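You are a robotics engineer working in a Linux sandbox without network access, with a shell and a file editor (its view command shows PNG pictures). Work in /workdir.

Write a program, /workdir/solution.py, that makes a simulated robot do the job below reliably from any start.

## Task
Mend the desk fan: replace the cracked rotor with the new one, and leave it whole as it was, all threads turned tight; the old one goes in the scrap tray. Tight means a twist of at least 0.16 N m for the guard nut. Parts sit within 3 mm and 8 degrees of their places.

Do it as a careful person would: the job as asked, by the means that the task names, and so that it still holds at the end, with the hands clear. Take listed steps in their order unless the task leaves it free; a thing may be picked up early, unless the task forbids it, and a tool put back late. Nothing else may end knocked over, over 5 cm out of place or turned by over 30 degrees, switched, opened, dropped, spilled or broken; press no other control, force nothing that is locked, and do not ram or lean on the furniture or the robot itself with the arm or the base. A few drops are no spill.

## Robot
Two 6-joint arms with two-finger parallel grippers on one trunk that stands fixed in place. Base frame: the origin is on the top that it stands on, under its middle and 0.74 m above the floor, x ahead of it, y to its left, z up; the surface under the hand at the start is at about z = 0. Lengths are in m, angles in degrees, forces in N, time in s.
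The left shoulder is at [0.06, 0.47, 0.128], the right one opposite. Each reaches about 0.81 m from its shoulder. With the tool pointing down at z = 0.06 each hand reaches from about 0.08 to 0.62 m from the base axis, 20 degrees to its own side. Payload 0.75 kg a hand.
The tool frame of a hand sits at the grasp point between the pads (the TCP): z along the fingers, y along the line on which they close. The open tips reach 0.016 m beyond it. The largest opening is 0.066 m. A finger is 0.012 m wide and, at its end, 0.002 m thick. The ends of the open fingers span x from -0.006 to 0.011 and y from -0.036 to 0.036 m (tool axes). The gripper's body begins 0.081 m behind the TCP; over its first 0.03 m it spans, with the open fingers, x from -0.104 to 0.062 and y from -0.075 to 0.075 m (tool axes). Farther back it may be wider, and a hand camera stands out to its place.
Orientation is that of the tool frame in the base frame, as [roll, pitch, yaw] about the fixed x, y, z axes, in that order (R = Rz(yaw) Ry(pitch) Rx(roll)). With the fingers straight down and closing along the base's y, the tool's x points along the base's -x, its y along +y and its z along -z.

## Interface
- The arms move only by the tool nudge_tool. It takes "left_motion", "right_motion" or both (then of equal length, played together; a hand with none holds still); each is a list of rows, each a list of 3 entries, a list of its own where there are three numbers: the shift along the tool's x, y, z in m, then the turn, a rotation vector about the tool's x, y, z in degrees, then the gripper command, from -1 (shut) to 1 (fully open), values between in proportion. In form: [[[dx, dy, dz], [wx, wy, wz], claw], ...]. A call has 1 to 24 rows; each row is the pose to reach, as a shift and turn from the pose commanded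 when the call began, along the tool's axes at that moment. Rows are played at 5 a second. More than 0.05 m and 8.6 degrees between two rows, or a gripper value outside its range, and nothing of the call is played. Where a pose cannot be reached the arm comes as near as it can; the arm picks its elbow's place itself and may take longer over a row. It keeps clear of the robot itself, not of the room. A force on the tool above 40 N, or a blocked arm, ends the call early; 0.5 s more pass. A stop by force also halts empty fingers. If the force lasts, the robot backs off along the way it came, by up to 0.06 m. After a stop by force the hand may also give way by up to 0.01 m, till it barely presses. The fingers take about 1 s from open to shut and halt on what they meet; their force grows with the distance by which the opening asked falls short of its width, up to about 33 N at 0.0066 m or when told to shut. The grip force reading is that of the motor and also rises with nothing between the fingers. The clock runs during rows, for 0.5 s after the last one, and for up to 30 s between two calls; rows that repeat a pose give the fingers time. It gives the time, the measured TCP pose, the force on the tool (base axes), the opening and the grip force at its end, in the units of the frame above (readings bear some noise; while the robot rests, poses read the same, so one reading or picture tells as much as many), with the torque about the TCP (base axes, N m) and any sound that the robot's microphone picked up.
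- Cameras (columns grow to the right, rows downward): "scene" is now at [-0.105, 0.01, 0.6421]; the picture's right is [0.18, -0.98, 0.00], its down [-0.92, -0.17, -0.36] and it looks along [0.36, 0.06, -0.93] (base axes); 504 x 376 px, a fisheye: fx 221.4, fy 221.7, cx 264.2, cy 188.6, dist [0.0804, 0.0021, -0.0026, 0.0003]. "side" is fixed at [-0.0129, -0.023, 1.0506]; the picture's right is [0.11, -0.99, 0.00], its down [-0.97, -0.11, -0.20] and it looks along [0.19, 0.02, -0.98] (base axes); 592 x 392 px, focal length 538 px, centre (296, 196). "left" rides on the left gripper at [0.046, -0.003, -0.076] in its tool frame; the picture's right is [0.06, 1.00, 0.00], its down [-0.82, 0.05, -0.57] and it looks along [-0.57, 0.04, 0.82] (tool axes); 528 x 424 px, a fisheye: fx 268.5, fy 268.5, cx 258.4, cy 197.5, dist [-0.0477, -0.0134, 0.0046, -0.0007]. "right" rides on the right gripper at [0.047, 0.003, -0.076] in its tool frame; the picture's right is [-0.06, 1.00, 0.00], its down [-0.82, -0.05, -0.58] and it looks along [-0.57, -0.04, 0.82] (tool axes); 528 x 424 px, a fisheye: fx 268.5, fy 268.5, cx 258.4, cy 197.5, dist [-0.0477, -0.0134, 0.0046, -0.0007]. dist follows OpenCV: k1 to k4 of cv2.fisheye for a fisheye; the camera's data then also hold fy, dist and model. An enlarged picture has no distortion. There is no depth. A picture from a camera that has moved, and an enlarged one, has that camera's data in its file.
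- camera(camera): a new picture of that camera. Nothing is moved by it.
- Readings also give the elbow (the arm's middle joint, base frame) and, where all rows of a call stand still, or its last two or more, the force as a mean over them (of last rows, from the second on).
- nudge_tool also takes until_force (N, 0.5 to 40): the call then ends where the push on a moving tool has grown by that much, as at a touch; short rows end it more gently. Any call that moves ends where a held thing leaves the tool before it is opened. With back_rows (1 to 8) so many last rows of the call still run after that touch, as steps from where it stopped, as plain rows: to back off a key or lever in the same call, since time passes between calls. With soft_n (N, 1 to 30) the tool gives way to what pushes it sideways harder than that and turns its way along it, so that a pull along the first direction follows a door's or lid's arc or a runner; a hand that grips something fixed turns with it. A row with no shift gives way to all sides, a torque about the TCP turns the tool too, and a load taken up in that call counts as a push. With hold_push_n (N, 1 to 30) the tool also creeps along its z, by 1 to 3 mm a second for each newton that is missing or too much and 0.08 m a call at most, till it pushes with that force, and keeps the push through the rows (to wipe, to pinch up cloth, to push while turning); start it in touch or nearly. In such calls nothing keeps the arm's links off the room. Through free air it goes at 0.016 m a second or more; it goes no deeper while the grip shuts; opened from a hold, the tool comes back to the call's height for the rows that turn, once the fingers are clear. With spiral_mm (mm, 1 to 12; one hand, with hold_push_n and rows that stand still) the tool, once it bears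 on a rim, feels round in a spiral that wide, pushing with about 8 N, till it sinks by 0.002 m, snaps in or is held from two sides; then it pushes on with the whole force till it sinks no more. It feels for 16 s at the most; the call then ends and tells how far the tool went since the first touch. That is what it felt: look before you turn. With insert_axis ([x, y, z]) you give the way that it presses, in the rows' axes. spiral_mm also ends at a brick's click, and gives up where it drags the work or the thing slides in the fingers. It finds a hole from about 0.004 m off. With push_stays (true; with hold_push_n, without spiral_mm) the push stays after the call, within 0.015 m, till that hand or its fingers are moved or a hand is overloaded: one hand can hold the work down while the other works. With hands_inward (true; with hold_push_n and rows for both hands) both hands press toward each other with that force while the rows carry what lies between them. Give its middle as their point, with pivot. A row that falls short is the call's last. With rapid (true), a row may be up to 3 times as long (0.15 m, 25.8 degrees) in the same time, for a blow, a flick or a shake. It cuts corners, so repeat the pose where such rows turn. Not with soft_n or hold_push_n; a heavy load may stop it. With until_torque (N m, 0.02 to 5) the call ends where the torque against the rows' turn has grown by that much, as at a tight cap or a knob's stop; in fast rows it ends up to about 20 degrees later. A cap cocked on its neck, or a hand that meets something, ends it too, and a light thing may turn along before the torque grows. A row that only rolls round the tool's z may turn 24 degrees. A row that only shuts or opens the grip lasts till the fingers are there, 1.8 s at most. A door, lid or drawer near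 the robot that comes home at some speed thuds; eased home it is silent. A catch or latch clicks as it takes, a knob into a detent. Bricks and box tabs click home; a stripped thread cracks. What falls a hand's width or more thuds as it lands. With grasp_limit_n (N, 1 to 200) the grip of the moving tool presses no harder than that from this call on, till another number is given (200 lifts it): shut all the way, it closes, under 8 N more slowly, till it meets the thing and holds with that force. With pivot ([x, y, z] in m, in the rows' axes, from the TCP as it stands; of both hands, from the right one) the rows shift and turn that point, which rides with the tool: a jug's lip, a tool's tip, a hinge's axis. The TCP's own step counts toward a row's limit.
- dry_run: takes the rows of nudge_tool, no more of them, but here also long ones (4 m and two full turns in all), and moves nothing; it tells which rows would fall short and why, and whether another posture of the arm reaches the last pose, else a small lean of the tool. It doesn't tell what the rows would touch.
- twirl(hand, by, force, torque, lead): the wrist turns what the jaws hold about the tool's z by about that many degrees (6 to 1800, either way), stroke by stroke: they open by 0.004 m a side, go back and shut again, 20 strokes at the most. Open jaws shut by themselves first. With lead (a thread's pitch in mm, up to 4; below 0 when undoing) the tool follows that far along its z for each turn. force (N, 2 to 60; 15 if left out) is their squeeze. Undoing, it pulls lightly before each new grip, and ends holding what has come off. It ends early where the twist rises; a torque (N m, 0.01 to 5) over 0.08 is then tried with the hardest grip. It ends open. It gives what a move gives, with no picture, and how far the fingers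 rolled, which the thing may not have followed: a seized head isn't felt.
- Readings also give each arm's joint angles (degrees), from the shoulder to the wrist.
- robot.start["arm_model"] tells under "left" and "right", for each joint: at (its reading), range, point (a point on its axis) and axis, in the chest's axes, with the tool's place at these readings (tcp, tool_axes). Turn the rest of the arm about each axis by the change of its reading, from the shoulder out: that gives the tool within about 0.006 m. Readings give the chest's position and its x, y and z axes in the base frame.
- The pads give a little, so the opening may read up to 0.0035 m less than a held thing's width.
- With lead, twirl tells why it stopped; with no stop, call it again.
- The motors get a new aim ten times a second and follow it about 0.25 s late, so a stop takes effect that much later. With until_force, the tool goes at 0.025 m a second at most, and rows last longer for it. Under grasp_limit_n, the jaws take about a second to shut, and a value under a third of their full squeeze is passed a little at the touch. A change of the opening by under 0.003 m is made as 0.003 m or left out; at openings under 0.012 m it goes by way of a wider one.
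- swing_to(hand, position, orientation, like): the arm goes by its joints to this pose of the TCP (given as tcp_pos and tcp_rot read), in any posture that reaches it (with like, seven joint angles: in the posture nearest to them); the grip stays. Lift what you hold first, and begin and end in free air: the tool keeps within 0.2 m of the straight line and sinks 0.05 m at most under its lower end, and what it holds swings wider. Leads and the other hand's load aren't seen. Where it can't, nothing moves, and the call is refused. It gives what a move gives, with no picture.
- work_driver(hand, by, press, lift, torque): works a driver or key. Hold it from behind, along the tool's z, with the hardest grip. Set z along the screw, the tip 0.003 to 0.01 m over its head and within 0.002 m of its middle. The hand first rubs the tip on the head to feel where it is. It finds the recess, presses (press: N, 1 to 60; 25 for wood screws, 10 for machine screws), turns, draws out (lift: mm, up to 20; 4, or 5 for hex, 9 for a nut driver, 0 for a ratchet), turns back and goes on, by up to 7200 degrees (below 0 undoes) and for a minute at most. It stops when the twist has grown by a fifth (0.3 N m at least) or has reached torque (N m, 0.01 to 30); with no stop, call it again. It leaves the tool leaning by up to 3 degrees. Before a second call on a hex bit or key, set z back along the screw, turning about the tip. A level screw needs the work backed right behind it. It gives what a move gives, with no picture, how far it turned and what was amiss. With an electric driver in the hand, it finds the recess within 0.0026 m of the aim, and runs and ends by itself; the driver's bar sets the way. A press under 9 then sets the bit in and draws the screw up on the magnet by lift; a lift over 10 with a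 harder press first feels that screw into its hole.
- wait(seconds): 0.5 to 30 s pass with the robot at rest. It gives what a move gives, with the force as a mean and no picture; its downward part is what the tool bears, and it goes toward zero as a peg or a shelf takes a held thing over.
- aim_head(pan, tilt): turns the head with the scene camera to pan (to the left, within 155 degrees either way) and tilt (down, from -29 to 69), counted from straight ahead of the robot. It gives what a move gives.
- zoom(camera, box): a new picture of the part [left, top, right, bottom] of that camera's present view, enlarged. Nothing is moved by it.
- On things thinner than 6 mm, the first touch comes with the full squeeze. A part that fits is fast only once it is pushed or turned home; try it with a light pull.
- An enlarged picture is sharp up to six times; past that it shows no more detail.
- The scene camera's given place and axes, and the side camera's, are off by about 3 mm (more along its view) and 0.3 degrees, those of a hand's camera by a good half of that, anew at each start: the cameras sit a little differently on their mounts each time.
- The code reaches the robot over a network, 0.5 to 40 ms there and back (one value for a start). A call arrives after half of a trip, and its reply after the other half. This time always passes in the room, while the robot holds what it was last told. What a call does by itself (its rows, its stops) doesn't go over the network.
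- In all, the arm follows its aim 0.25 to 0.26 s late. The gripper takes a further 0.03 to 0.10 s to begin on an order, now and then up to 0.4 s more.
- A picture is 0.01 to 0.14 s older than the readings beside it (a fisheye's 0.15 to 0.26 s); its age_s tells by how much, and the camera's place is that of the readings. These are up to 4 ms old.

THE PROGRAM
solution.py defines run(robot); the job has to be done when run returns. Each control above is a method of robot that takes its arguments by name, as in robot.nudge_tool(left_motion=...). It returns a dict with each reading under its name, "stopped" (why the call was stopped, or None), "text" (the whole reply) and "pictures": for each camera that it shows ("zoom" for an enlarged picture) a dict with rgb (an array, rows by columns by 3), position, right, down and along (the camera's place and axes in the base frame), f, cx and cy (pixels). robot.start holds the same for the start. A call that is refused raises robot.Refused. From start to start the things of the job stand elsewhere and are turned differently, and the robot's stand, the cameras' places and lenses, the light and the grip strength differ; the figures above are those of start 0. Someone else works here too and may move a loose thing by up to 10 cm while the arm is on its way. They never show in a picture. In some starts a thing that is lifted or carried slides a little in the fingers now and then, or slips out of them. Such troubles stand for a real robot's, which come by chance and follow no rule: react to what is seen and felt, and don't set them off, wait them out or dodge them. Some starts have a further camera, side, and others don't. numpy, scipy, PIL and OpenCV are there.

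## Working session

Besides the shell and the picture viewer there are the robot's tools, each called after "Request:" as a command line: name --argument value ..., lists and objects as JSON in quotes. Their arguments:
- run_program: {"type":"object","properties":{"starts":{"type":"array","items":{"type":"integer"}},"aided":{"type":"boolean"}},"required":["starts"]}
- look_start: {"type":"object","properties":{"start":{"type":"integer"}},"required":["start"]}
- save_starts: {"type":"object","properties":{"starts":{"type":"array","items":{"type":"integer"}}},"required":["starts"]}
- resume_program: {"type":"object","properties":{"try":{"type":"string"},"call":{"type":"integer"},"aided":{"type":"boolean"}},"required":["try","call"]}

Start 0 reads:
time_s: 0.0
left_tcp_pos: [0.345, 0.0838, 0.2622]
left_tcp_rot: [179.4, -0.5, 179.9]
left_force: [0.6, 0.0, -0.5]
left_wrist_torque: [0.0, -0.03, 0.0]
left_opening: 0.066
left_finger_force: 0.1
left_joint angles: [53.6, 29.9, 0.0, 40.0, 0.1, 111.0, 53.5]
left_elbow: [0.1789, 0.308, 0.359]
right_tcp_pos: [0.3184, -0.1563, 0.2896]
right_tcp_rot: [-179.7, -0.5, -179.9]
right_force: [0.5, -0.7, -0.3]
right_wrist_torque: [-0.02, 0.01, 0.01]
right_opening: 0.066
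right_finger_force: 0.1
right_joint angles: [50.5, 11.7, 0.0, 62.9, 0.2, 106.0, 50.4]
right_elbow: [0.1361, -0.3781, 0.41]
chest position: [-0.0002, 0.0001, 0.1279]
chest axes: [[1.0, 0.0, 0.0], [0.0, 1.0, 0.0], [0.0, 0.0, 1.0]]
head pan, tilt: [10.3, 68.8]
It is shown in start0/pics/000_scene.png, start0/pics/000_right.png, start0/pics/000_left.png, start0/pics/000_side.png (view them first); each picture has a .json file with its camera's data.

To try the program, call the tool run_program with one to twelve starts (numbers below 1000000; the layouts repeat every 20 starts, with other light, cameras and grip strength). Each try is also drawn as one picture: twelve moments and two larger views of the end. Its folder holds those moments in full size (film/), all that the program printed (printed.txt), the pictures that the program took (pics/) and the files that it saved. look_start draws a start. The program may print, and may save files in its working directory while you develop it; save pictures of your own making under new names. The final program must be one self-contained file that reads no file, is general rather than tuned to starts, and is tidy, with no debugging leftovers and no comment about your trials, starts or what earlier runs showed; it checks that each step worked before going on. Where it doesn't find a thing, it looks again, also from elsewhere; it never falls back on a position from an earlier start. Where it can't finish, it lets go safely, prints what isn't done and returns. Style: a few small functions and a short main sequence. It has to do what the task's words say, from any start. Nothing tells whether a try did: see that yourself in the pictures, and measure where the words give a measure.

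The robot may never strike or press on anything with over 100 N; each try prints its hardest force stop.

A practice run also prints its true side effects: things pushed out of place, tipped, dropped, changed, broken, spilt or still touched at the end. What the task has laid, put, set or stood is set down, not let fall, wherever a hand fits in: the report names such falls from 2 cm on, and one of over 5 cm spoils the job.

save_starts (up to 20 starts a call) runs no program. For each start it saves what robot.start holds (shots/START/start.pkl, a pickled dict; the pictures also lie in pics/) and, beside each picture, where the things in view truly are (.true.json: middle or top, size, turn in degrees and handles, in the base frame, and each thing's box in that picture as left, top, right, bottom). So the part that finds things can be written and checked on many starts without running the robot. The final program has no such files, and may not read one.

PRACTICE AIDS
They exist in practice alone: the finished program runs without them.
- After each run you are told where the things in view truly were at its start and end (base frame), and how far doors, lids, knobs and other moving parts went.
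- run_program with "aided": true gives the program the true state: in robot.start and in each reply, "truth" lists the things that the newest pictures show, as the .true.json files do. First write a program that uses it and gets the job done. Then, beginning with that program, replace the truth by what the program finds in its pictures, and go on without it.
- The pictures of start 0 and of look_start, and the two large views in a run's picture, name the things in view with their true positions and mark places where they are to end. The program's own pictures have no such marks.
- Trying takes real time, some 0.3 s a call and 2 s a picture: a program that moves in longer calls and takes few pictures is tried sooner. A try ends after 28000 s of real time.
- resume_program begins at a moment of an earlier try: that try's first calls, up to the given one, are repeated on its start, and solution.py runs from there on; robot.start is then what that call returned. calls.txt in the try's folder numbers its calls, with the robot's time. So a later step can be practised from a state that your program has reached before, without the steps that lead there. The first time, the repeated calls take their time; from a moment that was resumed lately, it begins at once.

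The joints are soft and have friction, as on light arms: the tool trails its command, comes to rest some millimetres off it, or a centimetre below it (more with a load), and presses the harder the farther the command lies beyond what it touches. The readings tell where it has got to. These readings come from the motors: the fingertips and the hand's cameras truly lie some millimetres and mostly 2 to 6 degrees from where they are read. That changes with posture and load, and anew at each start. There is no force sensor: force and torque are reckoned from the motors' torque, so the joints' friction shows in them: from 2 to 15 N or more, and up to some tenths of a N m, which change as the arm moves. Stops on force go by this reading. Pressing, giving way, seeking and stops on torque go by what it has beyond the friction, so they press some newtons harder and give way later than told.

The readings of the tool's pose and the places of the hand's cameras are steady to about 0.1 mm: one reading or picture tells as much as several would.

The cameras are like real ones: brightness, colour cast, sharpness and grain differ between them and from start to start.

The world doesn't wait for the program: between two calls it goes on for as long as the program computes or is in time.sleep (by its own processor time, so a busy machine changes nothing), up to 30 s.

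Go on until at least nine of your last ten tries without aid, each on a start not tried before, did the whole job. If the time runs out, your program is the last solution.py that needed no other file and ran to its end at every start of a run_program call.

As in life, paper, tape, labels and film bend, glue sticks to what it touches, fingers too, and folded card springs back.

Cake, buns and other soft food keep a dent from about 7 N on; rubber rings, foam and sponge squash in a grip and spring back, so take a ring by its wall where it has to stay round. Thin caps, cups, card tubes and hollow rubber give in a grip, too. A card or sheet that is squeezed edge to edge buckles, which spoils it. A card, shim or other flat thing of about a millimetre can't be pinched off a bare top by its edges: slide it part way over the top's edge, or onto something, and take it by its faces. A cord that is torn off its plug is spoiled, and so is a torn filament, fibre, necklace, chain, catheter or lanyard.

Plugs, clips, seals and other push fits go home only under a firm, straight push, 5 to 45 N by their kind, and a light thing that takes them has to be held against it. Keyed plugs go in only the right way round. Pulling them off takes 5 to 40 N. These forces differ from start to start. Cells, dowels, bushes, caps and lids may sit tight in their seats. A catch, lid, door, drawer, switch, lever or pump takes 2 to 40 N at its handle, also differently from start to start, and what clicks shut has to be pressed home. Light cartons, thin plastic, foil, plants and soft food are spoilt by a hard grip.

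```bash
cd /workdir; ls -laR . | head -50; cat start0/pics/*.json; nproc; free -g; python3 -c "import cv2,scipy,numpy;print(cv2.__version__,scipy.__version__,numpy.__version__)"
```

```text
.:
total 16
drwxr-xr-x  4 agent agent 4096 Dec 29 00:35 .
drwxr-xr-x 22 root  root  4096 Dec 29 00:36 ..
drwxr-xr-x  2 agent agent 4096 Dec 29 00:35 pics
drwxr-xr-x  3 agent agent 4096 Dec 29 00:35 start0

./pics:
total 8
drwxr-xr-x 2 agent agent 4096 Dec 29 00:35 .
drwxr-xr-x 4 agent agent 4096 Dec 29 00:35 ..

./start0:
total 12
drwxr-xr-x 3 agent agent 4096 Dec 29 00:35 .
drwxr-xr-x 4 agent agent 4096 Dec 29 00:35 ..
drwxr-xr-x 2 agent agent 4096 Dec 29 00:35 pics

./start0/pics:
total 1172
drwxr-xr-x 2 agent agent   4096 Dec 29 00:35 .
drwxr-xr-x 3 agent agent   4096 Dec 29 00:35 ..
-rw-r--r-- 1 agent agent    276 Jan  1  1970 000_left.json
-rw-r--r-- 1 agent agent 279981 Jan  1  1970 000_left.png
-rw-r--r-- 1 agent agent    277 Jan  1  1970 000_right.json
-rw-r--r-- 1 agent agent 274542 Jan  1  1970 000_right.png
-rw-r--r-- 1 agent agent    270 Jan  1  1970 000_scene.json
-rw-r--r-- 1 agent agent 281139 Jan  1  1970 000_scene.png
-rw-r--r-- 1 agent agent    199 Jan  1  1970 000_side.json
-rw-r--r-- 1 agent agent 328398 Jan  1  1970 000_side.png
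{"position": [0.2995, 0.0808, 0.3391], "right": [-0.0587, 0.9982, 0.0127], "down": [0.8222, 0.0411, 0.5677], "along": [0.5661, 0.0437, -0.8232], "f": 268.5, "cx": 258.4, "cy": 197.5, "fy": 268.5, "dist": [-0.0477, -0.0134, 0.0046, -0.0007], "model": "fisheye", "age_s": 0.187}{"position": [0.2725, -0.1534, 0.3649], "right": [0.058, 0.9983, -0.0059], "down": [0.822, -0.0444, 0.5679], "along": [0.5667, -0.0378, -0.8231], "f": 268.5, "cx": 258.4, "cy": 197.5, "fy": 268.5, "dist": [-0.0477, -0.0134, 0.0046, -0.0007], "model": "fisheye", "age_s": 0.178}{"position": [-0.105, 0.01, 0.6421], "right": [0.1787, -0.9839, 0.0], "down": [-0.917, -0.1665, -0.3624], "along": [0.3565, 0.0647, -0.932], "f": 221.4, "cx": 264.2, "cy": 188.6, "fy": 221.7, "dist": [0.0804, 0.0021, -0.0026, 0.0003], "model": "fisheye", "age_s": 0.235}{"position": [-0.0129, -0.023, 1.0506], "right": [0.1148, -0.9934, 0.0], "down": [-0.9741, -0.1126, -0.1959], "along": [0.1947, 0.0225, -0.9806], "f": 538.5, "cx": 296.0, "cy": 196.0, "age_s": 0.102}2
               total        used        free      shared  buff/cache   available
Mem:               3           0           3           0           0           3
Swap:              0           0           0
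4.12.0 1.16.1 2.3.5
```

View /workdir/start0/pics/000_scene.png

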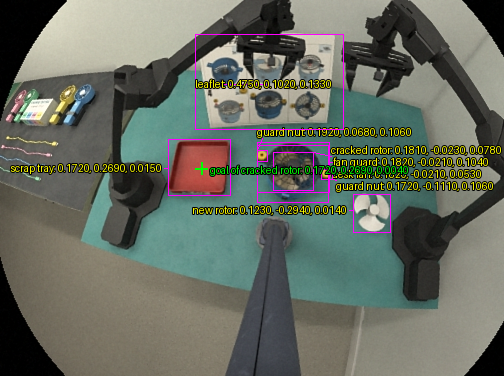

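View /workdir/start0/pics/000_side.png

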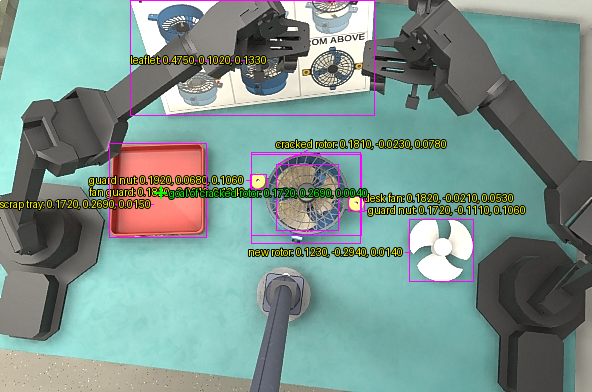

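View /workdir/start0/pics/000_left.png

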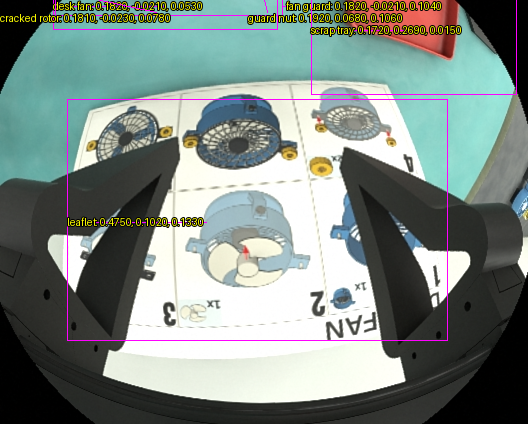

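View /workdir/start0/pics/000_right.png

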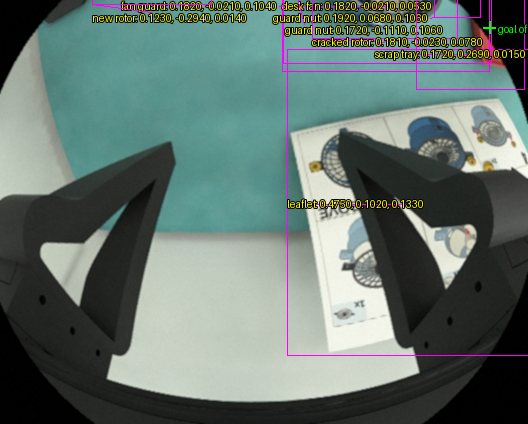

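Request:
save_starts --starts '[0,1,2,3,4,5,6,7,8,9,10,11,12,13,14,15,16,17,18,19]'

```text
shots/0: start.pkl, pics/000_scene.true.json, pics/000_right.true.json, pics/000_left.true.json, pics/000_side.true.json
shots/1: start.pkl, pics/000_scene.true.json, pics/000_right.true.json, pics/000_left.true.json, pics/000_side.true.json
shots/2: start.pkl, pics/000_scene.true.json, pics/000_right.true.json, pics/000_left.true.json, pics/000_side.true.json
shots/3: start.pkl, pics/000_scene.true.json, pics/000_right.true.json, pics/000_left.true.json, pics/000_side.true.json
shots/4: start.pkl, pics/000_scene.true.json, pics/000_right.true.json, pics/000_left.true.json, pics/000_side.true.json
shots/5: start.pkl, pics/000_scene.true.json, pics/000_right.true.json, pics/000_left.true.json, pics/000_side.true.json
shots/6: start.pkl, pics/000_scene.true.json, pics/000_right.true.json, pics/000_left.true.json, pics/000_side.true.json
shots/7: start.pkl, pics/000_scene.true.json, pics/000_right.true.json, pics/000_left.true.json, pics/000_side.true.json
shots/8: start.pkl, pics/000_scene.true.json, pics/000_right.true.json, pics/000_left.true.json, pics/000_side.true.json
shots/9: start.pkl, pics/000_scene.true.json, pics/000_right.true.json, pics/000_left.true.json, pics/000_side.true.json
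shots/10: start.pkl, pics/000_scene.true.json, pics/000_right.true.json, pics/000_left.true.json, pics/000_side.true.json
shots/11: start.pkl, pics/000_scene.true.json, pics/000_right.true.json, pics/000_left.true.json, pics/000_side.true.json
shots/12: start.pkl, pics/000_scene.true.json, pics/000_right.true.json, pics/000_left.true.json, pics/000_side.true.json
shots/13: start.pkl, pics/000_scene.true.json, pics/000_right.true.json, pics/000_left.true.json, pics/000_side.true.json
shots/14: start.pkl, pics/000_scene.true.json, pics/000_right.true.json, pics/000_left.true.json, pics/000_side.true.json
shots/15: start.pkl, pics/000_scene.true.json, pics/000_right.true.json, pics/000_left.true.json, pics/000_side.true.json
shots/16: start.pkl, pics/000_scene.true.json, pics/000_right.true.json, pics/000_left.true.json, pics/000_side.true.json
shots/17: start.pkl, pics/000_scene.true.json, pics/000_right.true.json, pics/000_left.true.json, pics/000_side.true.json
shots/18: start.pkl, pics/000_scene.true.json, pics/000_right.true.json, pics/000_left.true.json, pics/000_side.true.json
shots/19: start.pkl, pics/000_scene.true.json, pics/000_right.true.json, pics/000_left.true.json, pics/000_side.true.json
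```

```bash
cd /workdir; ls shots/0 shots/0/pics shots/1/pics; cat shots/0/pics/000_scene.true.json; echo; python3 -c "
import pickle,pprint
s=pickle.load(open('shots/0/start.pkl','rb'))
for k,v in s.items():
    if k=='pictures':
        for c,p in v.items(): print(c,{a:(b if a!='rgb' else b.shape) for a,b in p.items()})
    else: print(k,':',v)
"
```

```text
shots/0:
pics
start.pkl

shots/0/pics:
000_left.json
000_left.png
000_left.true.json
000_right.json
000_right.png
000_right.true.json
000_scene.json
000_scene.png
000_scene.true.json
000_side.json
000_side.png
000_side.true.json

shots/1/pics:
000_left.json
000_left.png
000_left.true.json
000_right.json
000_right.png
000_right.true.json
000_scene.json
000_scene.png
000_scene.true.json
000_side.json
000_side.png
000_side.true.json
{"time_s": 0.0, "things": [{"name": "desk fan", "centre": [0.182, -0.021, 0.053], "size": [0.204, 0.182, 0.106], "yaw": -96.0, "tilt": 0, "foot_top_z": [0.0, 0.106], "box": [257, 145, 328, 202]}, {"name": "fan guard", "centre": [0.182, -0.021, 0.104], "size": [0.204, 0.15, 0.017], "yaw": -96.0, "tilt": 0, "foot_top_z": [0.095, 0.112], "box": [257, 142, 329, 192]}, {"name": "new rotor", "centre": [0.123, -0.294, 0.014], "size": [0.121, 0.122, 0.027], "yaw": -73.0, "tilt": 0, "foot_top_z": [0.0, 0.027], "box": [353, 194, 390, 232]}, {"name": "guard nut", "centre": [0.192, 0.068, 0.106], "size": [0.026, 0.026, 0.015], "yaw": -96.0, "tilt": 0, "foot_top_z": [0.099, 0.114], "box": [257, 150, 267, 161]}, {"name": "guard nut", "centre": [0.172, -0.111, 0.106], "size": [0.026, 0.026, 0.015], "yaw": -96.0, "tilt": 0, "foot_top_z": [0.099, 0.114], "box": [321, 169, 332, 179]}, {"name": "cracked rotor", "centre": [0.181, -0.023, 0.078], "size": [0.121, 0.122, 0.027], "yaw": -96.0, "tilt": 0, "foot_top_z":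 [0.064, 0.091], "box": [273, 152, 313, 190]}, {"name": "scrap tray", "top": [0.172, 0.269, 0.004], "size": [0.168, 0.168], "yaw": -82.0}, {"name": "leaflet", "centre": [0.475, 0.102, 0.133], "size": [0.42, 0.193, 0.265], "yaw": -76.0, "tilt": 0, "foot_top_z": [0.0, 0.265], "box": [195, 34, 343, 129]}, {"name": "scrap tray", "centre": [0.172, 0.269, 0.015], "size": [0.18, 0.18, 0.03], "yaw": -82.0, "tilt": 0, "foot_top_z": [0.0, 0.03], "box": [168, 139, 230, 195]}]}
stopped : None
text : time_s: 0.0
left_tcp_pos: [0.345, 0.0838, 0.2622]
left_tcp_rot: [179.4, -0.5, 179.9]
left_force: [0.6, 0.0, -0.5]
left_wrist_torque: [0.0, -0.03, 0.0]
left_opening: 0.066
left_finger_force: 0.1
left_joint angles: [53.6, 29.9, 0.0, 40.0, 0.1, 111.0, 53.5]
left_elbow: [0.1789, 0.308, 0.359]
right_tcp_pos: [0.3184, -0.1563, 0.2896]
right_tcp_rot: [-179.7, -0.5, -179.9]
right_force: [0.5, -0.7, -0.3]
right_wrist_torque: [-0.02, 0.01, 0.01]
right_opening: 0.066
right_finger_force: 0.1
right_joint angles: [50.5, 11.7, 0.0, 62.9, 0.2, 106.0, 50.4]
right_elbow: [0.1361, -0.3781, 0.41]
chest position: [-0.0002, 0.0001, 0.1279]
chest axes: [[1.0, 0.0, 0.0], [0.0, 1.0, 0.0], [0.0, 0.0, 1.0]]
head pan, tilt: [10.3, 68.8]
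time_s : 0.0
left_tcp_pos : [0.345, 0.0838, 0.2622]
left_tcp_rot : [179.4, -0.5, 179.9]
left_force : [0.6, 0.0, -0.5]
left_wrist_torque : [0.0, -0.03, 0.0]
left_opening : 0.066
left_finger_force : 0.1
left_joint angles : [53.6, 29.9, 0.0, 40.0, 0.1, 111.0, 53.5]
left_elbow : [0.1789, 0.308, 0.359]
right_tcp_pos : [0.3184, -0.1563, 0.2896]
right_tcp_rot : [-179.7, -0.5, -179.9]
right_force : [0.5, -0.7, -0.3]
right_wrist_torque : [-0.02, 0.01, 0.01]
right_opening : 0.066
right_finger_force : 0.1
right_joint angles : [50.5, 11.7, 0.0, 62.9, 0.2, 106.0, 50.4]
right_elbow : [0.1361, -0.3781, 0.41]
chest position : [-0.0002, 0.0001, 0.1279]
chest axes : [[1.0, 0.0, 0.0], [0.0, 1.0, 0.0], [0.0, 0.0, 1.0]]
head pan, tilt : [10.3, 68.8]
scene {'position': array([-0.105 ,  0.01  ,  0.6421]), 'right': array([ 0.1787, -0.9839,  0.    ]), 'down': array([-0.917 , -0.1665, -0.3624]), 'along': array([ 0.3565,  0.0647, -0.932 ]), 'f': 221.4, 'cx': 264.2, 'cy': 188.6, 'fy': 221.7, 'dist': array([ 0.0804,  0.0021, -0.0026,  0.0003]), 'model': 'fisheye', 'age_s': 0.235, 'rgb': (376, 504, 3)}
right {'position': array([ 0.2725, -0.1534,  0.3649]), 'right': array([ 0.058 ,  0.9983, -0.0059]), 'down': array([ 0.822 , -0.0444,  0.5679]), 'along': array([ 0.5667, -0.0378, -0.8231]), 'f': 268.5, 'cx': 258.4, 'cy': 197.5, 'fy': 268.5, 'dist': array([-0.0477, -0.0134,  0.0046, -0.0007]), 'model': 'fisheye', 'age_s': 0.178, 'rgb': (424, 528, 3)}
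left {'position': array([0.2995, 0.0808, 0.3391]), 'right': array([-0.0587,  0.9982,  0.0127]), 'down': array([0.8222, 0.0411, 0.5677]), 'along': array([ 0.5661,  0.0437, -0.8232]), 'f': 268.5, 'cx': 258.4, 'cy': 197.5, 'fy': 268.5, 'dist': array([-0.0477, -0.0134,  0.0046, -0.0007]), 'model': 'fisheye', 'age_s': 0.187, 'rgb': (424, 528, 3)}
side {'position': array([-0.0129, -0.023 ,  1.0506]), 'right': array([ 0.1148, -0.9934,  0.    ]), 'down': array([-0.9741, -0.1126, -0.1959]), 'along': array([ 0.1947,  0.0225, -0.9806]), 'f': 538.5, 'cx': 296.0, 'cy': 196.0, 'age_s': 0.102, 'rgb': (392, 592, 3)}
arm_model : {'left': {'at': [53.56, 29.87, 0.01, 39.98, 0.07, 110.99, 53.48], 'range': [[-175.0, 175.0], [-104.0, 70.0], [0.0, 0.0], [2.0, 178.0], [-175.0, 175.0], [-105.0, 126.0], [-175.0, 175.0]], 'point': [[0.06, 0.47, -0.048], [0.06, 0.47, 0.0], [0.06, 0.47, 0.0], [0.1794, 0.3083, 0.2305], [0.291, 0.1572, 0.2994], [0.3467, 0.0817, 0.3338], [0.3457, 0.0829, 0.2291]], 'axis': [[0.0, 0.0, -1.0], [0.8044, 0.594, 0.0], [0.0, 0.0, 0.0], [0.8044, 0.594, 0.0], [-0.5577, 0.7552, -0.3444], [0.8047, 0.5937, -0.0011], [0.0097, -0.0113, 0.9999]], 'slides': [False, False, False, False, False, False, False], 'tcp': [0.3449, 0.0839, 0.1341], 'tool_axes': [[-1.0, 0.001, 0.0089], [0.0011, 0.9999, 0.0113], [-0.0089, 0.0113, -0.9999]]}, 'right': {'at': [50.45, 11.73, 0.0, 62.9, 0.18, 105.96, 50.35], 'range': [[-175.0, 175.0], [-104.0, 70.0], [0.0, 0.0], [2.0, 178.0], [-175.0, 175.0], [-105.0, 126.0], [-175.0, 175.0]], 'point': [[0.06, -0.47, -0.048], [0.06, -0.47, 0.0], [0.06, -0.47, 0.0], [0.136, -0.378, 0.2817], [0.2587, -0.2293, 0.3347], [0.3201, -0.155, 0.3612], [0.3192, -0.1556, 0.2565]], 'axis': [[0.0, 0.0, 1.0], [-0.7711, 0.6367, 0.0], [0.0, 0.0, 0.0], [-0.7711, 0.6367, 0.0], [0.6139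, 0.7435, 0.2651], [-0.7716, 0.6361, 0.003], [-0.0088, -0.006, -0.9999]], 'slides': [False, False, False, False, False, False, False], 'tcp': [0.3185, -0.1562, 0.1615], 'tool_axes': [[-1.0, -0.0018, 0.008], [-0.0018, 1.0, -0.006], [-0.008, -0.006, -1.0]]}}
```

```bash
cd /workdir; python3 -c "
import pickle,json,glob
for i in range(20):
    s=pickle.load(open(f'shots/{i}/start.pkl','rb'))
    T={}
    for f in sorted(glob.glob(f'shots/{i}/pics/*.true.json')):
        for t in json.load(open(f))['things']:
            if 'centre' in t: T[(t['name'],tuple(t['centre']))]=t
    print('---',i,list(s['pictures']),s['left_tcp_pos'],s['right_tcp_pos'],s['head pan, tilt'],s['chest position'],s['pictures']['scene']['position'], s['arm_model']['left']['point'][1])
    for k,t in sorted(T.items()): print('  ',t['name'],t['centre'],t['size'],t['yaw'],t['foot_top_z'])
"
python3 -c "
from PIL import Image
for cam in ['scene']:
    W=Image.new('RGB',(504*4,376*5))
    for i in range(20):
        W.paste(Image.open(f'/workdir/shots/{i}/pics/000_{cam}.png'),(504*(i%4),376*(i//4)))
    W.save(f'/tmp/all_{cam}.png')
"
```

```text
--- 0 ['scene', 'right', 'left', 'side'] [0.345, 0.0838, 0.2622] [0.3184, -0.1563, 0.2896] [10.3, 68.8] [-0.0002, 0.0001, 0.1279] [-0.105   0.01    0.6421] [0.06, 0.47, 0.0]
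   cracked rotor [0.181, -0.023, 0.078] [0.121, 0.122, 0.027] -96.0 [0.064, 0.091]
   desk fan [0.182, -0.021, 0.053] [0.204, 0.182, 0.106] -96.0 [0.0, 0.106]
   fan guard [0.182, -0.021, 0.104] [0.204, 0.15, 0.017] -96.0 [0.095, 0.112]
   guard nut [0.172, -0.111, 0.106] [0.026, 0.026, 0.015] -96.0 [0.099, 0.114]
   guard nut [0.192, 0.068, 0.106] [0.026, 0.026, 0.015] -96.0 [0.099, 0.114]
   leaflet [0.475, 0.102, 0.133] [0.42, 0.193, 0.265] -76.0 [0.0, 0.265]
   new rotor [0.123, -0.294, 0.014] [0.121, 0.122, 0.027] -73.0 [0.0, 0.027]
   scrap tray [0.172, 0.269, 0.015] [0.18, 0.18, 0.03] -82.0 [0.0, 0.03]
--- 1 ['scene', 'right', 'left', 'side'] [0.3029, 0.184, 0.2435] [0.2802, -0.0762, 0.2653] [-12.5, 58.6] [0.0003, -0.0, 0.128] [-0.0935 -0.0147  0.6531] [0.06, 0.47, 0.0]
   cracked rotor [0.289, 0.001, 0.078] [0.121, 0.122, 0.027] -127.0 [0.064, 0.091]
   desk fan [0.292, 0.001, 0.053] [0.204, 0.182, 0.106] -127.0 [0.0, 0.106]
   fan guard [0.292, 0.001, 0.104] [0.204, 0.15, 0.017] -127.0 [0.095, 0.112]
   guard nut [0.237, -0.07, 0.106] [0.026, 0.026, 0.015] -127.0 [0.099, 0.114]
   guard nut [0.346, 0.073, 0.106] [0.026, 0.026, 0.015] -127.0 [0.099, 0.114]
   leaflet [0.596, 0.017, 0.133] [0.42, 0.193, 0.265] -92.0 [0.0, 0.265]
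   new rotor [0.252, -0.238, 0.014] [0.121, 0.122, 0.027] -105.0 [0.0, 0.027]
   scrap tray [0.26, 0.326, 0.015] [0.18, 0.18, 0.03] -105.0 [0.0, 0.03]
--- 2 ['scene', 'right', 'left', 'side'] [0.2879, 0.0387, 0.2638] [0.3297, -0.2573, 0.2848] [-10.5, 65.2] [0.0, -0.0002, 0.128] [-0.1006 -0.011   0.6457] [0.06, 0.47, 0.0]
   cracked rotor [0.276, -0.085, 0.078] [0.121, 0.122, 0.027] -112.0 [0.064, 0.091]
   desk fan [0.278, -0.084, 0.053] [0.204, 0.182, 0.106] -112.0 [0.0, 0.106]
   fan guard [0.278, -0.084, 0.104] [0.204, 0.15, 0.017] -112.0 [0.095, 0.112]
   guard nut [0.244, -0.168, 0.106] [0.026, 0.026, 0.015] -112.0 [0.099, 0.114]
   guard nut [0.312, -0.001, 0.106] [0.026, 0.026, 0.015] -112.0 [0.099, 0.114]
   leaflet [0.529, -0.003, 0.133] [0.42, 0.193, 0.265] -91.0 [0.0, 0.265]
   new rotor [0.443, -0.346, 0.014] [0.121, 0.122, 0.027] -153.0 [0.0, 0.027]
   scrap tray [0.21, 0.25, 0.015] [0.18, 0.18, 0.03] -99.0 [0.0, 0.03]
--- 3 ['scene', 'right', 'left', 'side'] [0.3485, 0.0678, 0.2416] [0.3158, -0.16, 0.2433] [-5.6, 53.9] [-0.0001, 0.0001, 0.1281] [-0.0871 -0.0071  0.659 ] [0.06, 0.47, 0.0]
   cracked rotor [0.2, -0.035, 0.078] [0.121, 0.122, 0.027] -74.0 [0.064, 0.091]
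   desk fan [0.201, -0.033, 0.053] [0.204, 0.182, 0.106] -74.0 [0.0, 0.106]
   fan guard [0.201, -0.033, 0.104] [0.204, 0.15, 0.017] -74.0 [0.095, 0.112]
   guard nut [0.177, 0.054, 0.106] [0.026, 0.026, 0.015] -74.0 [0.099, 0.114]
   guard nut [0.226, -0.119, 0.106] [0.026, 0.026, 0.015] -74.0 [0.099, 0.114]
   leaflet [0.51, 0.028, 0.133] [0.42, 0.193, 0.265] -97.0 [0.0, 0.265]
   new rotor [0.147, -0.27, 0.014] [0.121, 0.122, 0.027] -13.0 [0.0, 0.027]
   scrap tray [0.199, 0.239, 0.015] [0.18, 0.18, 0.03] -123.0 [0.0, 0.03]
--- 4 ['scene', 'right', 'left', 'side'] [0.3441, 0.0856, 0.2416] [0.3559, -0.2671, 0.2439] [5.0, 59.0] [0.0, 0.0001, 0.1282] [-0.0924  0.006   0.6527] [0.06, 0.47, 0.0]
   cracked rotor [0.342, -0.043, 0.078] [0.121, 0.122, 0.027] -76.0 [0.064, 0.091]
   desk fan [0.343, -0.041, 0.053] [0.204, 0.182, 0.106] -76.0 [0.0, 0.106]
   fan guard [0.343, -0.041, 0.104] [0.204, 0.15, 0.017] -76.0 [0.095, 0.112]
   guard nut [0.322, 0.046, 0.106] [0.026, 0.026, 0.015] -76.0 [0.099, 0.114]
   guard nut [0.364, -0.129, 0.106] [0.026, 0.026, 0.015] -76.0 [0.099, 0.114]
   leaflet [0.587, -0.12, 0.133] [0.42, 0.193, 0.265] -93.0 [0.0, 0.265]
   new rotor [0.203, -0.321, 0.014] [0.121, 0.122, 0.027] -124.0 [0.0, 0.027]
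   scrap tray [0.194, 0.219, 0.015] [0.18, 0.18, 0.03] -109.0 [0.0, 0.03]
--- 5 ['scene', 'right', 'left', 'side'] [0.3366, 0.1112, 0.2424] [0.3321, -0.1244, 0.2423] [18.4, 52.8] [0.0001, -0.0003, 0.1281] [-0.0895  0.0235  0.6604] [0.06, 0.47, 0.0]
   cracked rotor [0.366, -0.022, 0.078] [0.121, 0.122, 0.027] -95.0 [0.064, 0.091]
   desk fan [0.368, -0.021, 0.053] [0.204, 0.182, 0.106] -95.0 [0.0, 0.106]
   fan guard [0.368, -0.021, 0.104] [0.204, 0.15, 0.017] -95.0 [0.095, 0.112]
   guard nut [0.361, -0.111, 0.106] [0.026, 0.026, 0.015] -95.0 [0.099, 0.114]
   guard nut [0.376, 0.069, 0.106] [0.026, 0.026, 0.015] -95.0 [0.099, 0.114]
   leaflet [0.606, -0.013, 0.133] [0.42, 0.193, 0.265] -94.0 [0.0, 0.265]
   new rotor [0.352, -0.235, 0.014] [0.121, 0.122, 0.027] -92.0 [0.0, 0.027]
   scrap tray [0.219, 0.24, 0.015] [0.18, 0.18, 0.03] -83.0 [0.0, 0.03]
--- 6 ['scene', 'right', 'left', 'side'] [0.34, 0.1005, 0.2421] [0.3043, -0.1816, 0.2984] [0.9, 40.6] [-0.0, 0.0, 0.128] [-0.0754  0.0015  0.6774] [0.06, 0.47, 0.0]
   cracked rotor [0.272, -0.044, 0.078] [0.121, 0.122, 0.027] -140.0 [0.064, 0.091]
   desk fan [0.274, -0.044, 0.053] [0.204, 0.182, 0.106] -140.0 [0.0, 0.106]
   fan guard [0.274, -0.044, 0.104] [0.204, 0.15, 0.017] -140.0 [0.095, 0.112]
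   guard nut [0.205, -0.102, 0.106] [0.026, 0.026, 0.015] -140.0 [0.099, 0.114]
   guard nut [0.343, 0.014, 0.106] [0.026, 0.026, 0.015] -140.0 [0.099, 0.114]
   leaflet [0.553, 0.049, 0.133] [0.42, 0.193, 0.265] -87.0 [0.0, 0.265]
   new rotor [0.306, -0.29, 0.014] [0.121, 0.122, 0.027] -31.0 [0.0, 0.027]
   scrap tray [0.237, 0.246, 0.015] [0.18, 0.18, 0.03] -123.0 [0.0, 0.03]
--- 7 ['scene', 'right', 'left', 'side'] [0.3418, 0.0932, 0.2416] [0.3154, -0.1611, 0.2432] [-23.6, 68.8] [-0.0001, -0.0, 0.1281] [-0.1087 -0.0223  0.6421] [0.06, 0.47, 0.0]
   cracked rotor [0.299, -0.023, 0.078] [0.121, 0.122, 0.027] -90.0 [0.064, 0.091]
   desk fan [0.301, -0.021, 0.053] [0.204, 0.182, 0.106] -90.0 [0.0, 0.106]
   fan guard [0.301, -0.021, 0.104] [0.204, 0.15, 0.017] -90.0 [0.095, 0.112]
   guard nut [0.3, -0.111, 0.106] [0.026, 0.026, 0.015] -90.0 [0.099, 0.114]
   guard nut [0.301, 0.069, 0.106] [0.026, 0.026, 0.015] -90.0 [0.099, 0.114]
   leaflet [0.511, -0.151, 0.133] [0.42, 0.193, 0.265] -88.0 [0.0, 0.265]
   new rotor [0.3, -0.237, 0.014] [0.121, 0.122, 0.027] -80.0 [0.0, 0.027]
   scrap tray [0.286, 0.254, 0.015] [0.18, 0.18, 0.03] -111.0 [0.0, 0.03]
--- 8 ['scene', 'right', 'left', 'side'] [0.3953, 0.2857, 0.2427] [0.2824, -0.0672, 0.2866] [-18.4, 68.2] [0.0002, -0.0, 0.128] [-0.1063 -0.0179  0.6427] [0.06, 0.47, 0.0]
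   cracked rotor [0.204, 0.026, 0.078] [0.121, 0.122, 0.027] -97.0 [0.064, 0.091]
   desk fan [0.206, 0.027, 0.053] [0.204, 0.182, 0.106] -97.0 [0.0, 0.106]
   fan guard [0.206, 0.027, 0.104] [0.204, 0.15, 0.017] -97.0 [0.095, 0.112]
   guard nut [0.196, -0.062, 0.106] [0.026, 0.026, 0.015] -97.0 [0.099, 0.114]
   guard nut [0.216, 0.117, 0.106] [0.026, 0.026, 0.015] -97.0 [0.099, 0.114]
   leaflet [0.524, -0.015, 0.133] [0.42, 0.193, 0.265] -96.0 [0.0, 0.265]
   new rotor [0.168, -0.251, 0.014] [0.121, 0.122, 0.027] -37.0 [0.0, 0.027]
   scrap tray [0.265, 0.325, 0.015] [0.18, 0.18, 0.03] -94.0 [0.0, 0.03]
--- 9 ['scene', 'right', 'left', 'side'] [0.3291, 0.131, 0.2425] [0.3301, -0.1295, 0.2674] [-3.0, 51.5] [-0.0001, 0.0001, 0.128] [-0.0846 -0.0039  0.6621] [0.06, 0.47, 0.0]
   cracked rotor [0.307, -0.01, 0.078] [0.121, 0.122, 0.027] -62.0 [0.064, 0.091]
   desk fan [0.308, -0.007, 0.053] [0.204, 0.182, 0.106] -62.0 [0.0, 0.106]
   fan guard [0.308, -0.007, 0.104] [0.204, 0.15, 0.017] -62.0 [0.095, 0.112]
   guard nut [0.265, 0.072, 0.106] [0.026, 0.026, 0.015] -62.0 [0.099, 0.114]
   guard nut [0.35, -0.087, 0.106] [0.026, 0.026, 0.015] -62.0 [0.099, 0.114]
   leaflet [0.586, 0.089, 0.133] [0.42, 0.193, 0.265] -96.0 [0.0, 0.265]
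   new rotor [0.284, -0.256, 0.014] [0.121, 0.122, 0.027] -79.0 [0.0, 0.027]
   scrap tray [0.227, 0.279, 0.015] [0.18, 0.18, 0.03] -98.0 [0.0, 0.03]
--- 10 ['scene', 'right', 'left', 'side'] [0.3072, 0.1761, 0.243] [0.3424, -0.0918, 0.2419] [15.3, 57.0] [0.0001, 0.0002, 0.1279] [-0.0924  0.0185  0.6552] [0.06, 0.47, 0.0]
   cracked rotor [0.323, 0.07, 0.078] [0.121, 0.122, 0.027] -89.0 [0.064, 0.091]
   desk fan [0.324, 0.072, 0.053] [0.204, 0.182, 0.106] -89.0 [0.0, 0.106]
   fan guard [0.324, 0.072, 0.104] [0.204, 0.15, 0.017] -89.0 [0.095, 0.112]
   guard nut [0.323, 0.162, 0.106] [0.026, 0.026, 0.015] -89.0 [0.099, 0.114]
   guard nut [0.326, -0.018, 0.106] [0.026, 0.026, 0.015] -89.0 [0.099, 0.114]
   leaflet [0.554, 0.089, 0.133] [0.42, 0.193, 0.265] -87.0 [0.0, 0.265]
   new rotor [0.262, -0.215, 0.014] [0.121, 0.122, 0.027] -103.0 [0.0, 0.027]
   scrap tray [0.272, 0.305, 0.015] [0.18, 0.18, 0.03] -85.0 [0.0, 0.03]
--- 11 ['scene', 'right', 'left', 'side'] [0.3383, 0.1061, 0.2425] [0.3003, -0.1878, 0.298] [5.9, 68.8] [0.0, 0.0001, 0.1281] [-0.1044  0.0057  0.6422] [0.06, 0.47, 0.0]
   cracked rotor [0.236, -0.015, 0.078] [0.121, 0.122, 0.027] -46.0 [0.064, 0.091]
   desk fan [0.236, -0.013, 0.053] [0.204, 0.182, 0.106] -46.0 [0.0, 0.106]
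   fan guard [0.236, -0.013, 0.104] [0.204, 0.15, 0.017] -46.0 [0.095, 0.112]
   guard nut [0.173, 0.052, 0.106] [0.026, 0.026, 0.015] -46.0 [0.099, 0.114]
   guard nut [0.298, -0.078, 0.106] [0.026, 0.026, 0.015] -46.0 [0.099, 0.114]
   leaflet [0.535, 0.104, 0.133] [0.42, 0.193, 0.265] -97.0 [0.0, 0.265]
   new rotor [0.419, -0.299, 0.014] [0.121, 0.122, 0.027] -150.0 [0.0, 0.027]
   scrap tray [0.163, 0.232, 0.015] [0.18, 0.18, 0.03] -88.0 [0.0, 0.03]
--- 12 ['scene', 'right', 'left', 'side'] [0.3444, 0.086, 0.2407] [0.2842, -0.2114, 0.284] [1.2, 61.6] [0.0001, 0.0001, 0.1282] [-0.0953  0.0014  0.6498] [0.06, 0.47, 0.0]
   cracked rotor [0.281, -0.049, 0.078] [0.121, 0.122, 0.027] -74.0 [0.064, 0.091]
   desk fan [0.282, -0.047, 0.053] [0.204, 0.182, 0.106] -74.0 [0.0, 0.106]
   fan guard [0.282, -0.047, 0.104] [0.204, 0.15, 0.017] -74.0 [0.095, 0.112]
   guard nut [0.257, 0.039, 0.106] [0.026, 0.026, 0.015] -74.0 [0.099, 0.114]
   guard nut [0.307, -0.133, 0.106] [0.026, 0.026, 0.015] -74.0 [0.099, 0.114]
   leaflet [0.52, 0.004, 0.133] [0.42, 0.193, 0.265] -91.0 [0.0, 0.265]
   new rotor [0.276, -0.275, 0.014] [0.121, 0.122, 0.027] 128.0 [0.0, 0.027]
   scrap tray [0.193, 0.225, 0.015] [0.18, 0.18, 0.03] -80.0 [0.0, 0.03]
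--- 13 ['scene', 'right', 'left', 'side'] [0.2739, 0.0959, 0.2811] [0.2871, -0.2076, 0.299] [-0.6, 56.1] [0.0001, 0.0002, 0.1278] [-0.0891 -0.0008  0.6563] [0.06, 0.47, 0.0]
   cracked rotor [0.313, -0.056, 0.078] [0.121, 0.122, 0.027] -105.0 [0.064, 0.091]
   desk fan [0.315, -0.054, 0.053] [0.204, 0.182, 0.106] -105.0 [0.0, 0.106]
   fan guard [0.315, -0.054, 0.104] [0.204, 0.15, 0.017] -105.0 [0.095, 0.112]
   guard nut [0.292, -0.141, 0.106] [0.026, 0.026, 0.015] -105.0 [0.099, 0.114]
   guard nut [0.338, 0.033, 0.106] [0.026, 0.026, 0.015] -105.0 [0.099, 0.114]
   leaflet [0.562, -0.047, 0.133] [0.42, 0.193, 0.265] -90.0 [0.0, 0.265]
   new rotor [0.146, -0.257, 0.014] [0.121, 0.122, 0.027] -1.0 [0.0, 0.027]
   scrap tray [0.29, 0.213, 0.015] [0.18, 0.18, 0.03] -99.0 [0.0, 0.03]
--- 14 ['scene', 'right', 'left', 'side'] [0.3155, 0.1627, 0.2426] [0.3338, -0.118, 0.2423] [-2.4, 51.2] [-0.0001, 0.0001, 0.1282] [-0.0841 -0.0031  0.6626] [0.06, 0.47, 0.0]
   cracked rotor [0.365, 0.02, 0.078] [0.121, 0.122, 0.027] -110.0 [0.064, 0.091]
   desk fan [0.367, 0.022, 0.053] [0.204, 0.182, 0.106] -110.0 [0.0, 0.106]
   fan guard [0.367, 0.022, 0.104] [0.204, 0.15, 0.017] -110.0 [0.095, 0.112]
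   guard nut [0.337, -0.063, 0.106] [0.026, 0.026, 0.015] -110.0 [0.099, 0.114]
   guard nut [0.398, 0.106, 0.106] [0.026, 0.026, 0.015] -110.0 [0.099, 0.114]
   leaflet [0.622, 0.042, 0.133] [0.42, 0.193, 0.265] -90.0 [0.0, 0.265]
   new rotor [0.346, -0.275, 0.014] [0.121, 0.122, 0.027] -13.0 [0.0, 0.027]
   scrap tray [0.347, 0.262, 0.015] [0.18, 0.18, 0.03] -91.0 [0.0, 0.03]
--- 15 ['scene', 'right', 'left', 'side'] [0.3511, 0.05, 0.2412] [0.274, -0.2247, 0.3328] [-22.2, 44.5] [-0.0, -0.0, 0.1279] [-0.0844 -0.031   0.6717] [0.06, 0.47, 0.0]
   cracked rotor [0.301, -0.094, 0.078] [0.121, 0.122, 0.027] -102.0 [0.064, 0.091]
   desk fan [0.303, -0.092, 0.053] [0.204, 0.182, 0.106] -102.0 [0.0, 0.106]
   fan guard [0.303, -0.092, 0.104] [0.204, 0.15, 0.017] -102.0 [0.095, 0.112]
   guard nut [0.284, -0.18, 0.106] [0.026, 0.026, 0.015] -102.0 [0.099, 0.114]
   guard nut [0.322, -0.004, 0.106] [0.026, 0.026, 0.015] -102.0 [0.099, 0.114]
   leaflet [0.572, -0.091, 0.133] [0.42, 0.193, 0.265] -82.0 [0.0, 0.265]
   new rotor [0.198, -0.312, 0.014] [0.121, 0.122, 0.027] -120.0 [0.0, 0.027]
   scrap tray [0.211, 0.193, 0.015] [0.18, 0.18, 0.03] -122.0 [0.0, 0.03]
--- 16 ['scene', 'right', 'left', 'side'] [0.3037, 0.1826, 0.2432] [0.3479, -0.0666, 0.2414] [3.1, 68.8] [0.0001, -0.0001, 0.1279] [-0.1042  0.0031  0.6422] [0.06, 0.47, 0.0]
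   cracked rotor [0.344, 0.052, 0.078] [0.121, 0.122, 0.027] -59.0 [0.064, 0.091]
   desk fan [0.345, 0.054, 0.053] [0.204, 0.182, 0.106] -59.0 [0.0, 0.106]
   fan guard [0.345, 0.054, 0.104] [0.204, 0.15, 0.017] -59.0 [0.095, 0.112]
   guard nut [0.298, 0.131, 0.106] [0.026, 0.026, 0.015] -59.0 [0.099, 0.114]
   guard nut [0.391, -0.023, 0.106] [0.026, 0.026, 0.015] -59.0 [0.099, 0.114]
   leaflet [0.614, 0.083, 0.133] [0.42, 0.193, 0.265] -87.0 [0.0, 0.265]
   new rotor [0.367, -0.19, 0.014] [0.121, 0.122, 0.027] -82.0 [0.0, 0.027]
   scrap tray [0.32, 0.318, 0.015] [0.18, 0.18, 0.03] -80.0 [0.0, 0.03]
--- 17 ['scene', 'right', 'left', 'side'] [0.3462, 0.0764, 0.2422] [0.3145, -0.1635, 0.2653] [-24.8, 61.1] [-0.0, -0.0, 0.1279] [-0.1007 -0.0275  0.6503] [0.06, 0.47, 0.0]
   cracked rotor [0.317, -0.05, 0.078] [0.121, 0.122, 0.027] -87.0 [0.064, 0.091]
   desk fan [0.318, -0.048, 0.053] [0.204, 0.182, 0.106] -87.0 [0.0, 0.106]
   fan guard [0.318, -0.048, 0.104] [0.204, 0.15, 0.017] -87.0 [0.095, 0.112]
   guard nut [0.314, 0.042, 0.106] [0.026, 0.026, 0.015] -87.0 [0.099, 0.114]
   guard nut [0.322, -0.138, 0.106] [0.026, 0.026, 0.015] -87.0 [0.099, 0.114]
   leaflet [0.563, -0.071, 0.133] [0.42, 0.193, 0.265] -88.0 [0.0, 0.265]
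   new rotor [0.217, -0.305, 0.014] [0.121, 0.122, 0.027] 129.0 [0.0, 0.027]
   scrap tray [0.162, 0.221, 0.015] [0.18, 0.18, 0.03] -120.0 [0.0, 0.03]
--- 18 ['scene', 'right', 'left', 'side'] [0.3451, 0.0814, 0.2416] [0.3202, -0.1501, 0.2428] [-3.0, 61.7] [-0.0, -0.0001, 0.128] [-0.0954 -0.0033  0.6496] [0.06, 0.47, 0.0]
   cracked rotor [0.278, -0.031, 0.078] [0.121, 0.122, 0.027] -104.0 [0.064, 0.091]
   desk fan [0.28, -0.03, 0.053] [0.204, 0.182, 0.106] -104.0 [0.0, 0.106]
   fan guard [0.28, -0.03, 0.104] [0.204, 0.15, 0.017] -104.0 [0.095, 0.112]
   guard nut [0.259, -0.117, 0.106] [0.026, 0.026, 0.015] -104.0 [0.099, 0.114]
   guard nut [0.301, 0.058, 0.106] [0.026, 0.026, 0.015] -104.0 [0.099, 0.114]
   leaflet [0.546, -0.013, 0.133] [0.42, 0.193, 0.265] -87.0 [0.0, 0.265]
   new rotor [0.323, -0.251, 0.014] [0.121, 0.122, 0.027] 170.0 [0.0, 0.027]
   scrap tray [0.148, 0.232, 0.015] [0.18, 0.18, 0.03] -117.0 [0.0, 0.03]
--- 19 ['scene', 'right', 'left', 'side'] [0.3506, 0.0532, 0.2413] [0.2797, -0.2171, 0.3145] [-23.8, 56.8] [0.0001, 0.0001, 0.1282] [-0.0958 -0.0283  0.6554] [0.06, 0.47, 0.0]
   cracked rotor [0.203, -0.068, 0.078] [0.121, 0.122, 0.027] -51.0 [0.064, 0.091]
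   desk fan [0.203, -0.065, 0.053] [0.204, 0.182, 0.106] -51.0 [0.0, 0.106]
   fan guard [0.203, -0.065, 0.104] [0.204, 0.15, 0.017] -51.0 [0.095, 0.112]
   guard nut [0.147, 0.005, 0.106] [0.026, 0.026, 0.015] -51.0 [0.099, 0.114]
   guard nut [0.259, -0.135, 0.106] [0.026, 0.026, 0.015] -51.0 [0.099, 0.114]
   leaflet [0.6, -0.002, 0.133] [0.42, 0.193, 0.265] -90.0 [0.0, 0.265]
   new rotor [0.396, -0.297, 0.014] [0.121, 0.122, 0.027] 161.0 [0.0, 0.027]
   scrap tray [0.279, 0.252, 0.015] [0.18, 0.18, 0.03] -107.0 [0.0, 0.03]
```

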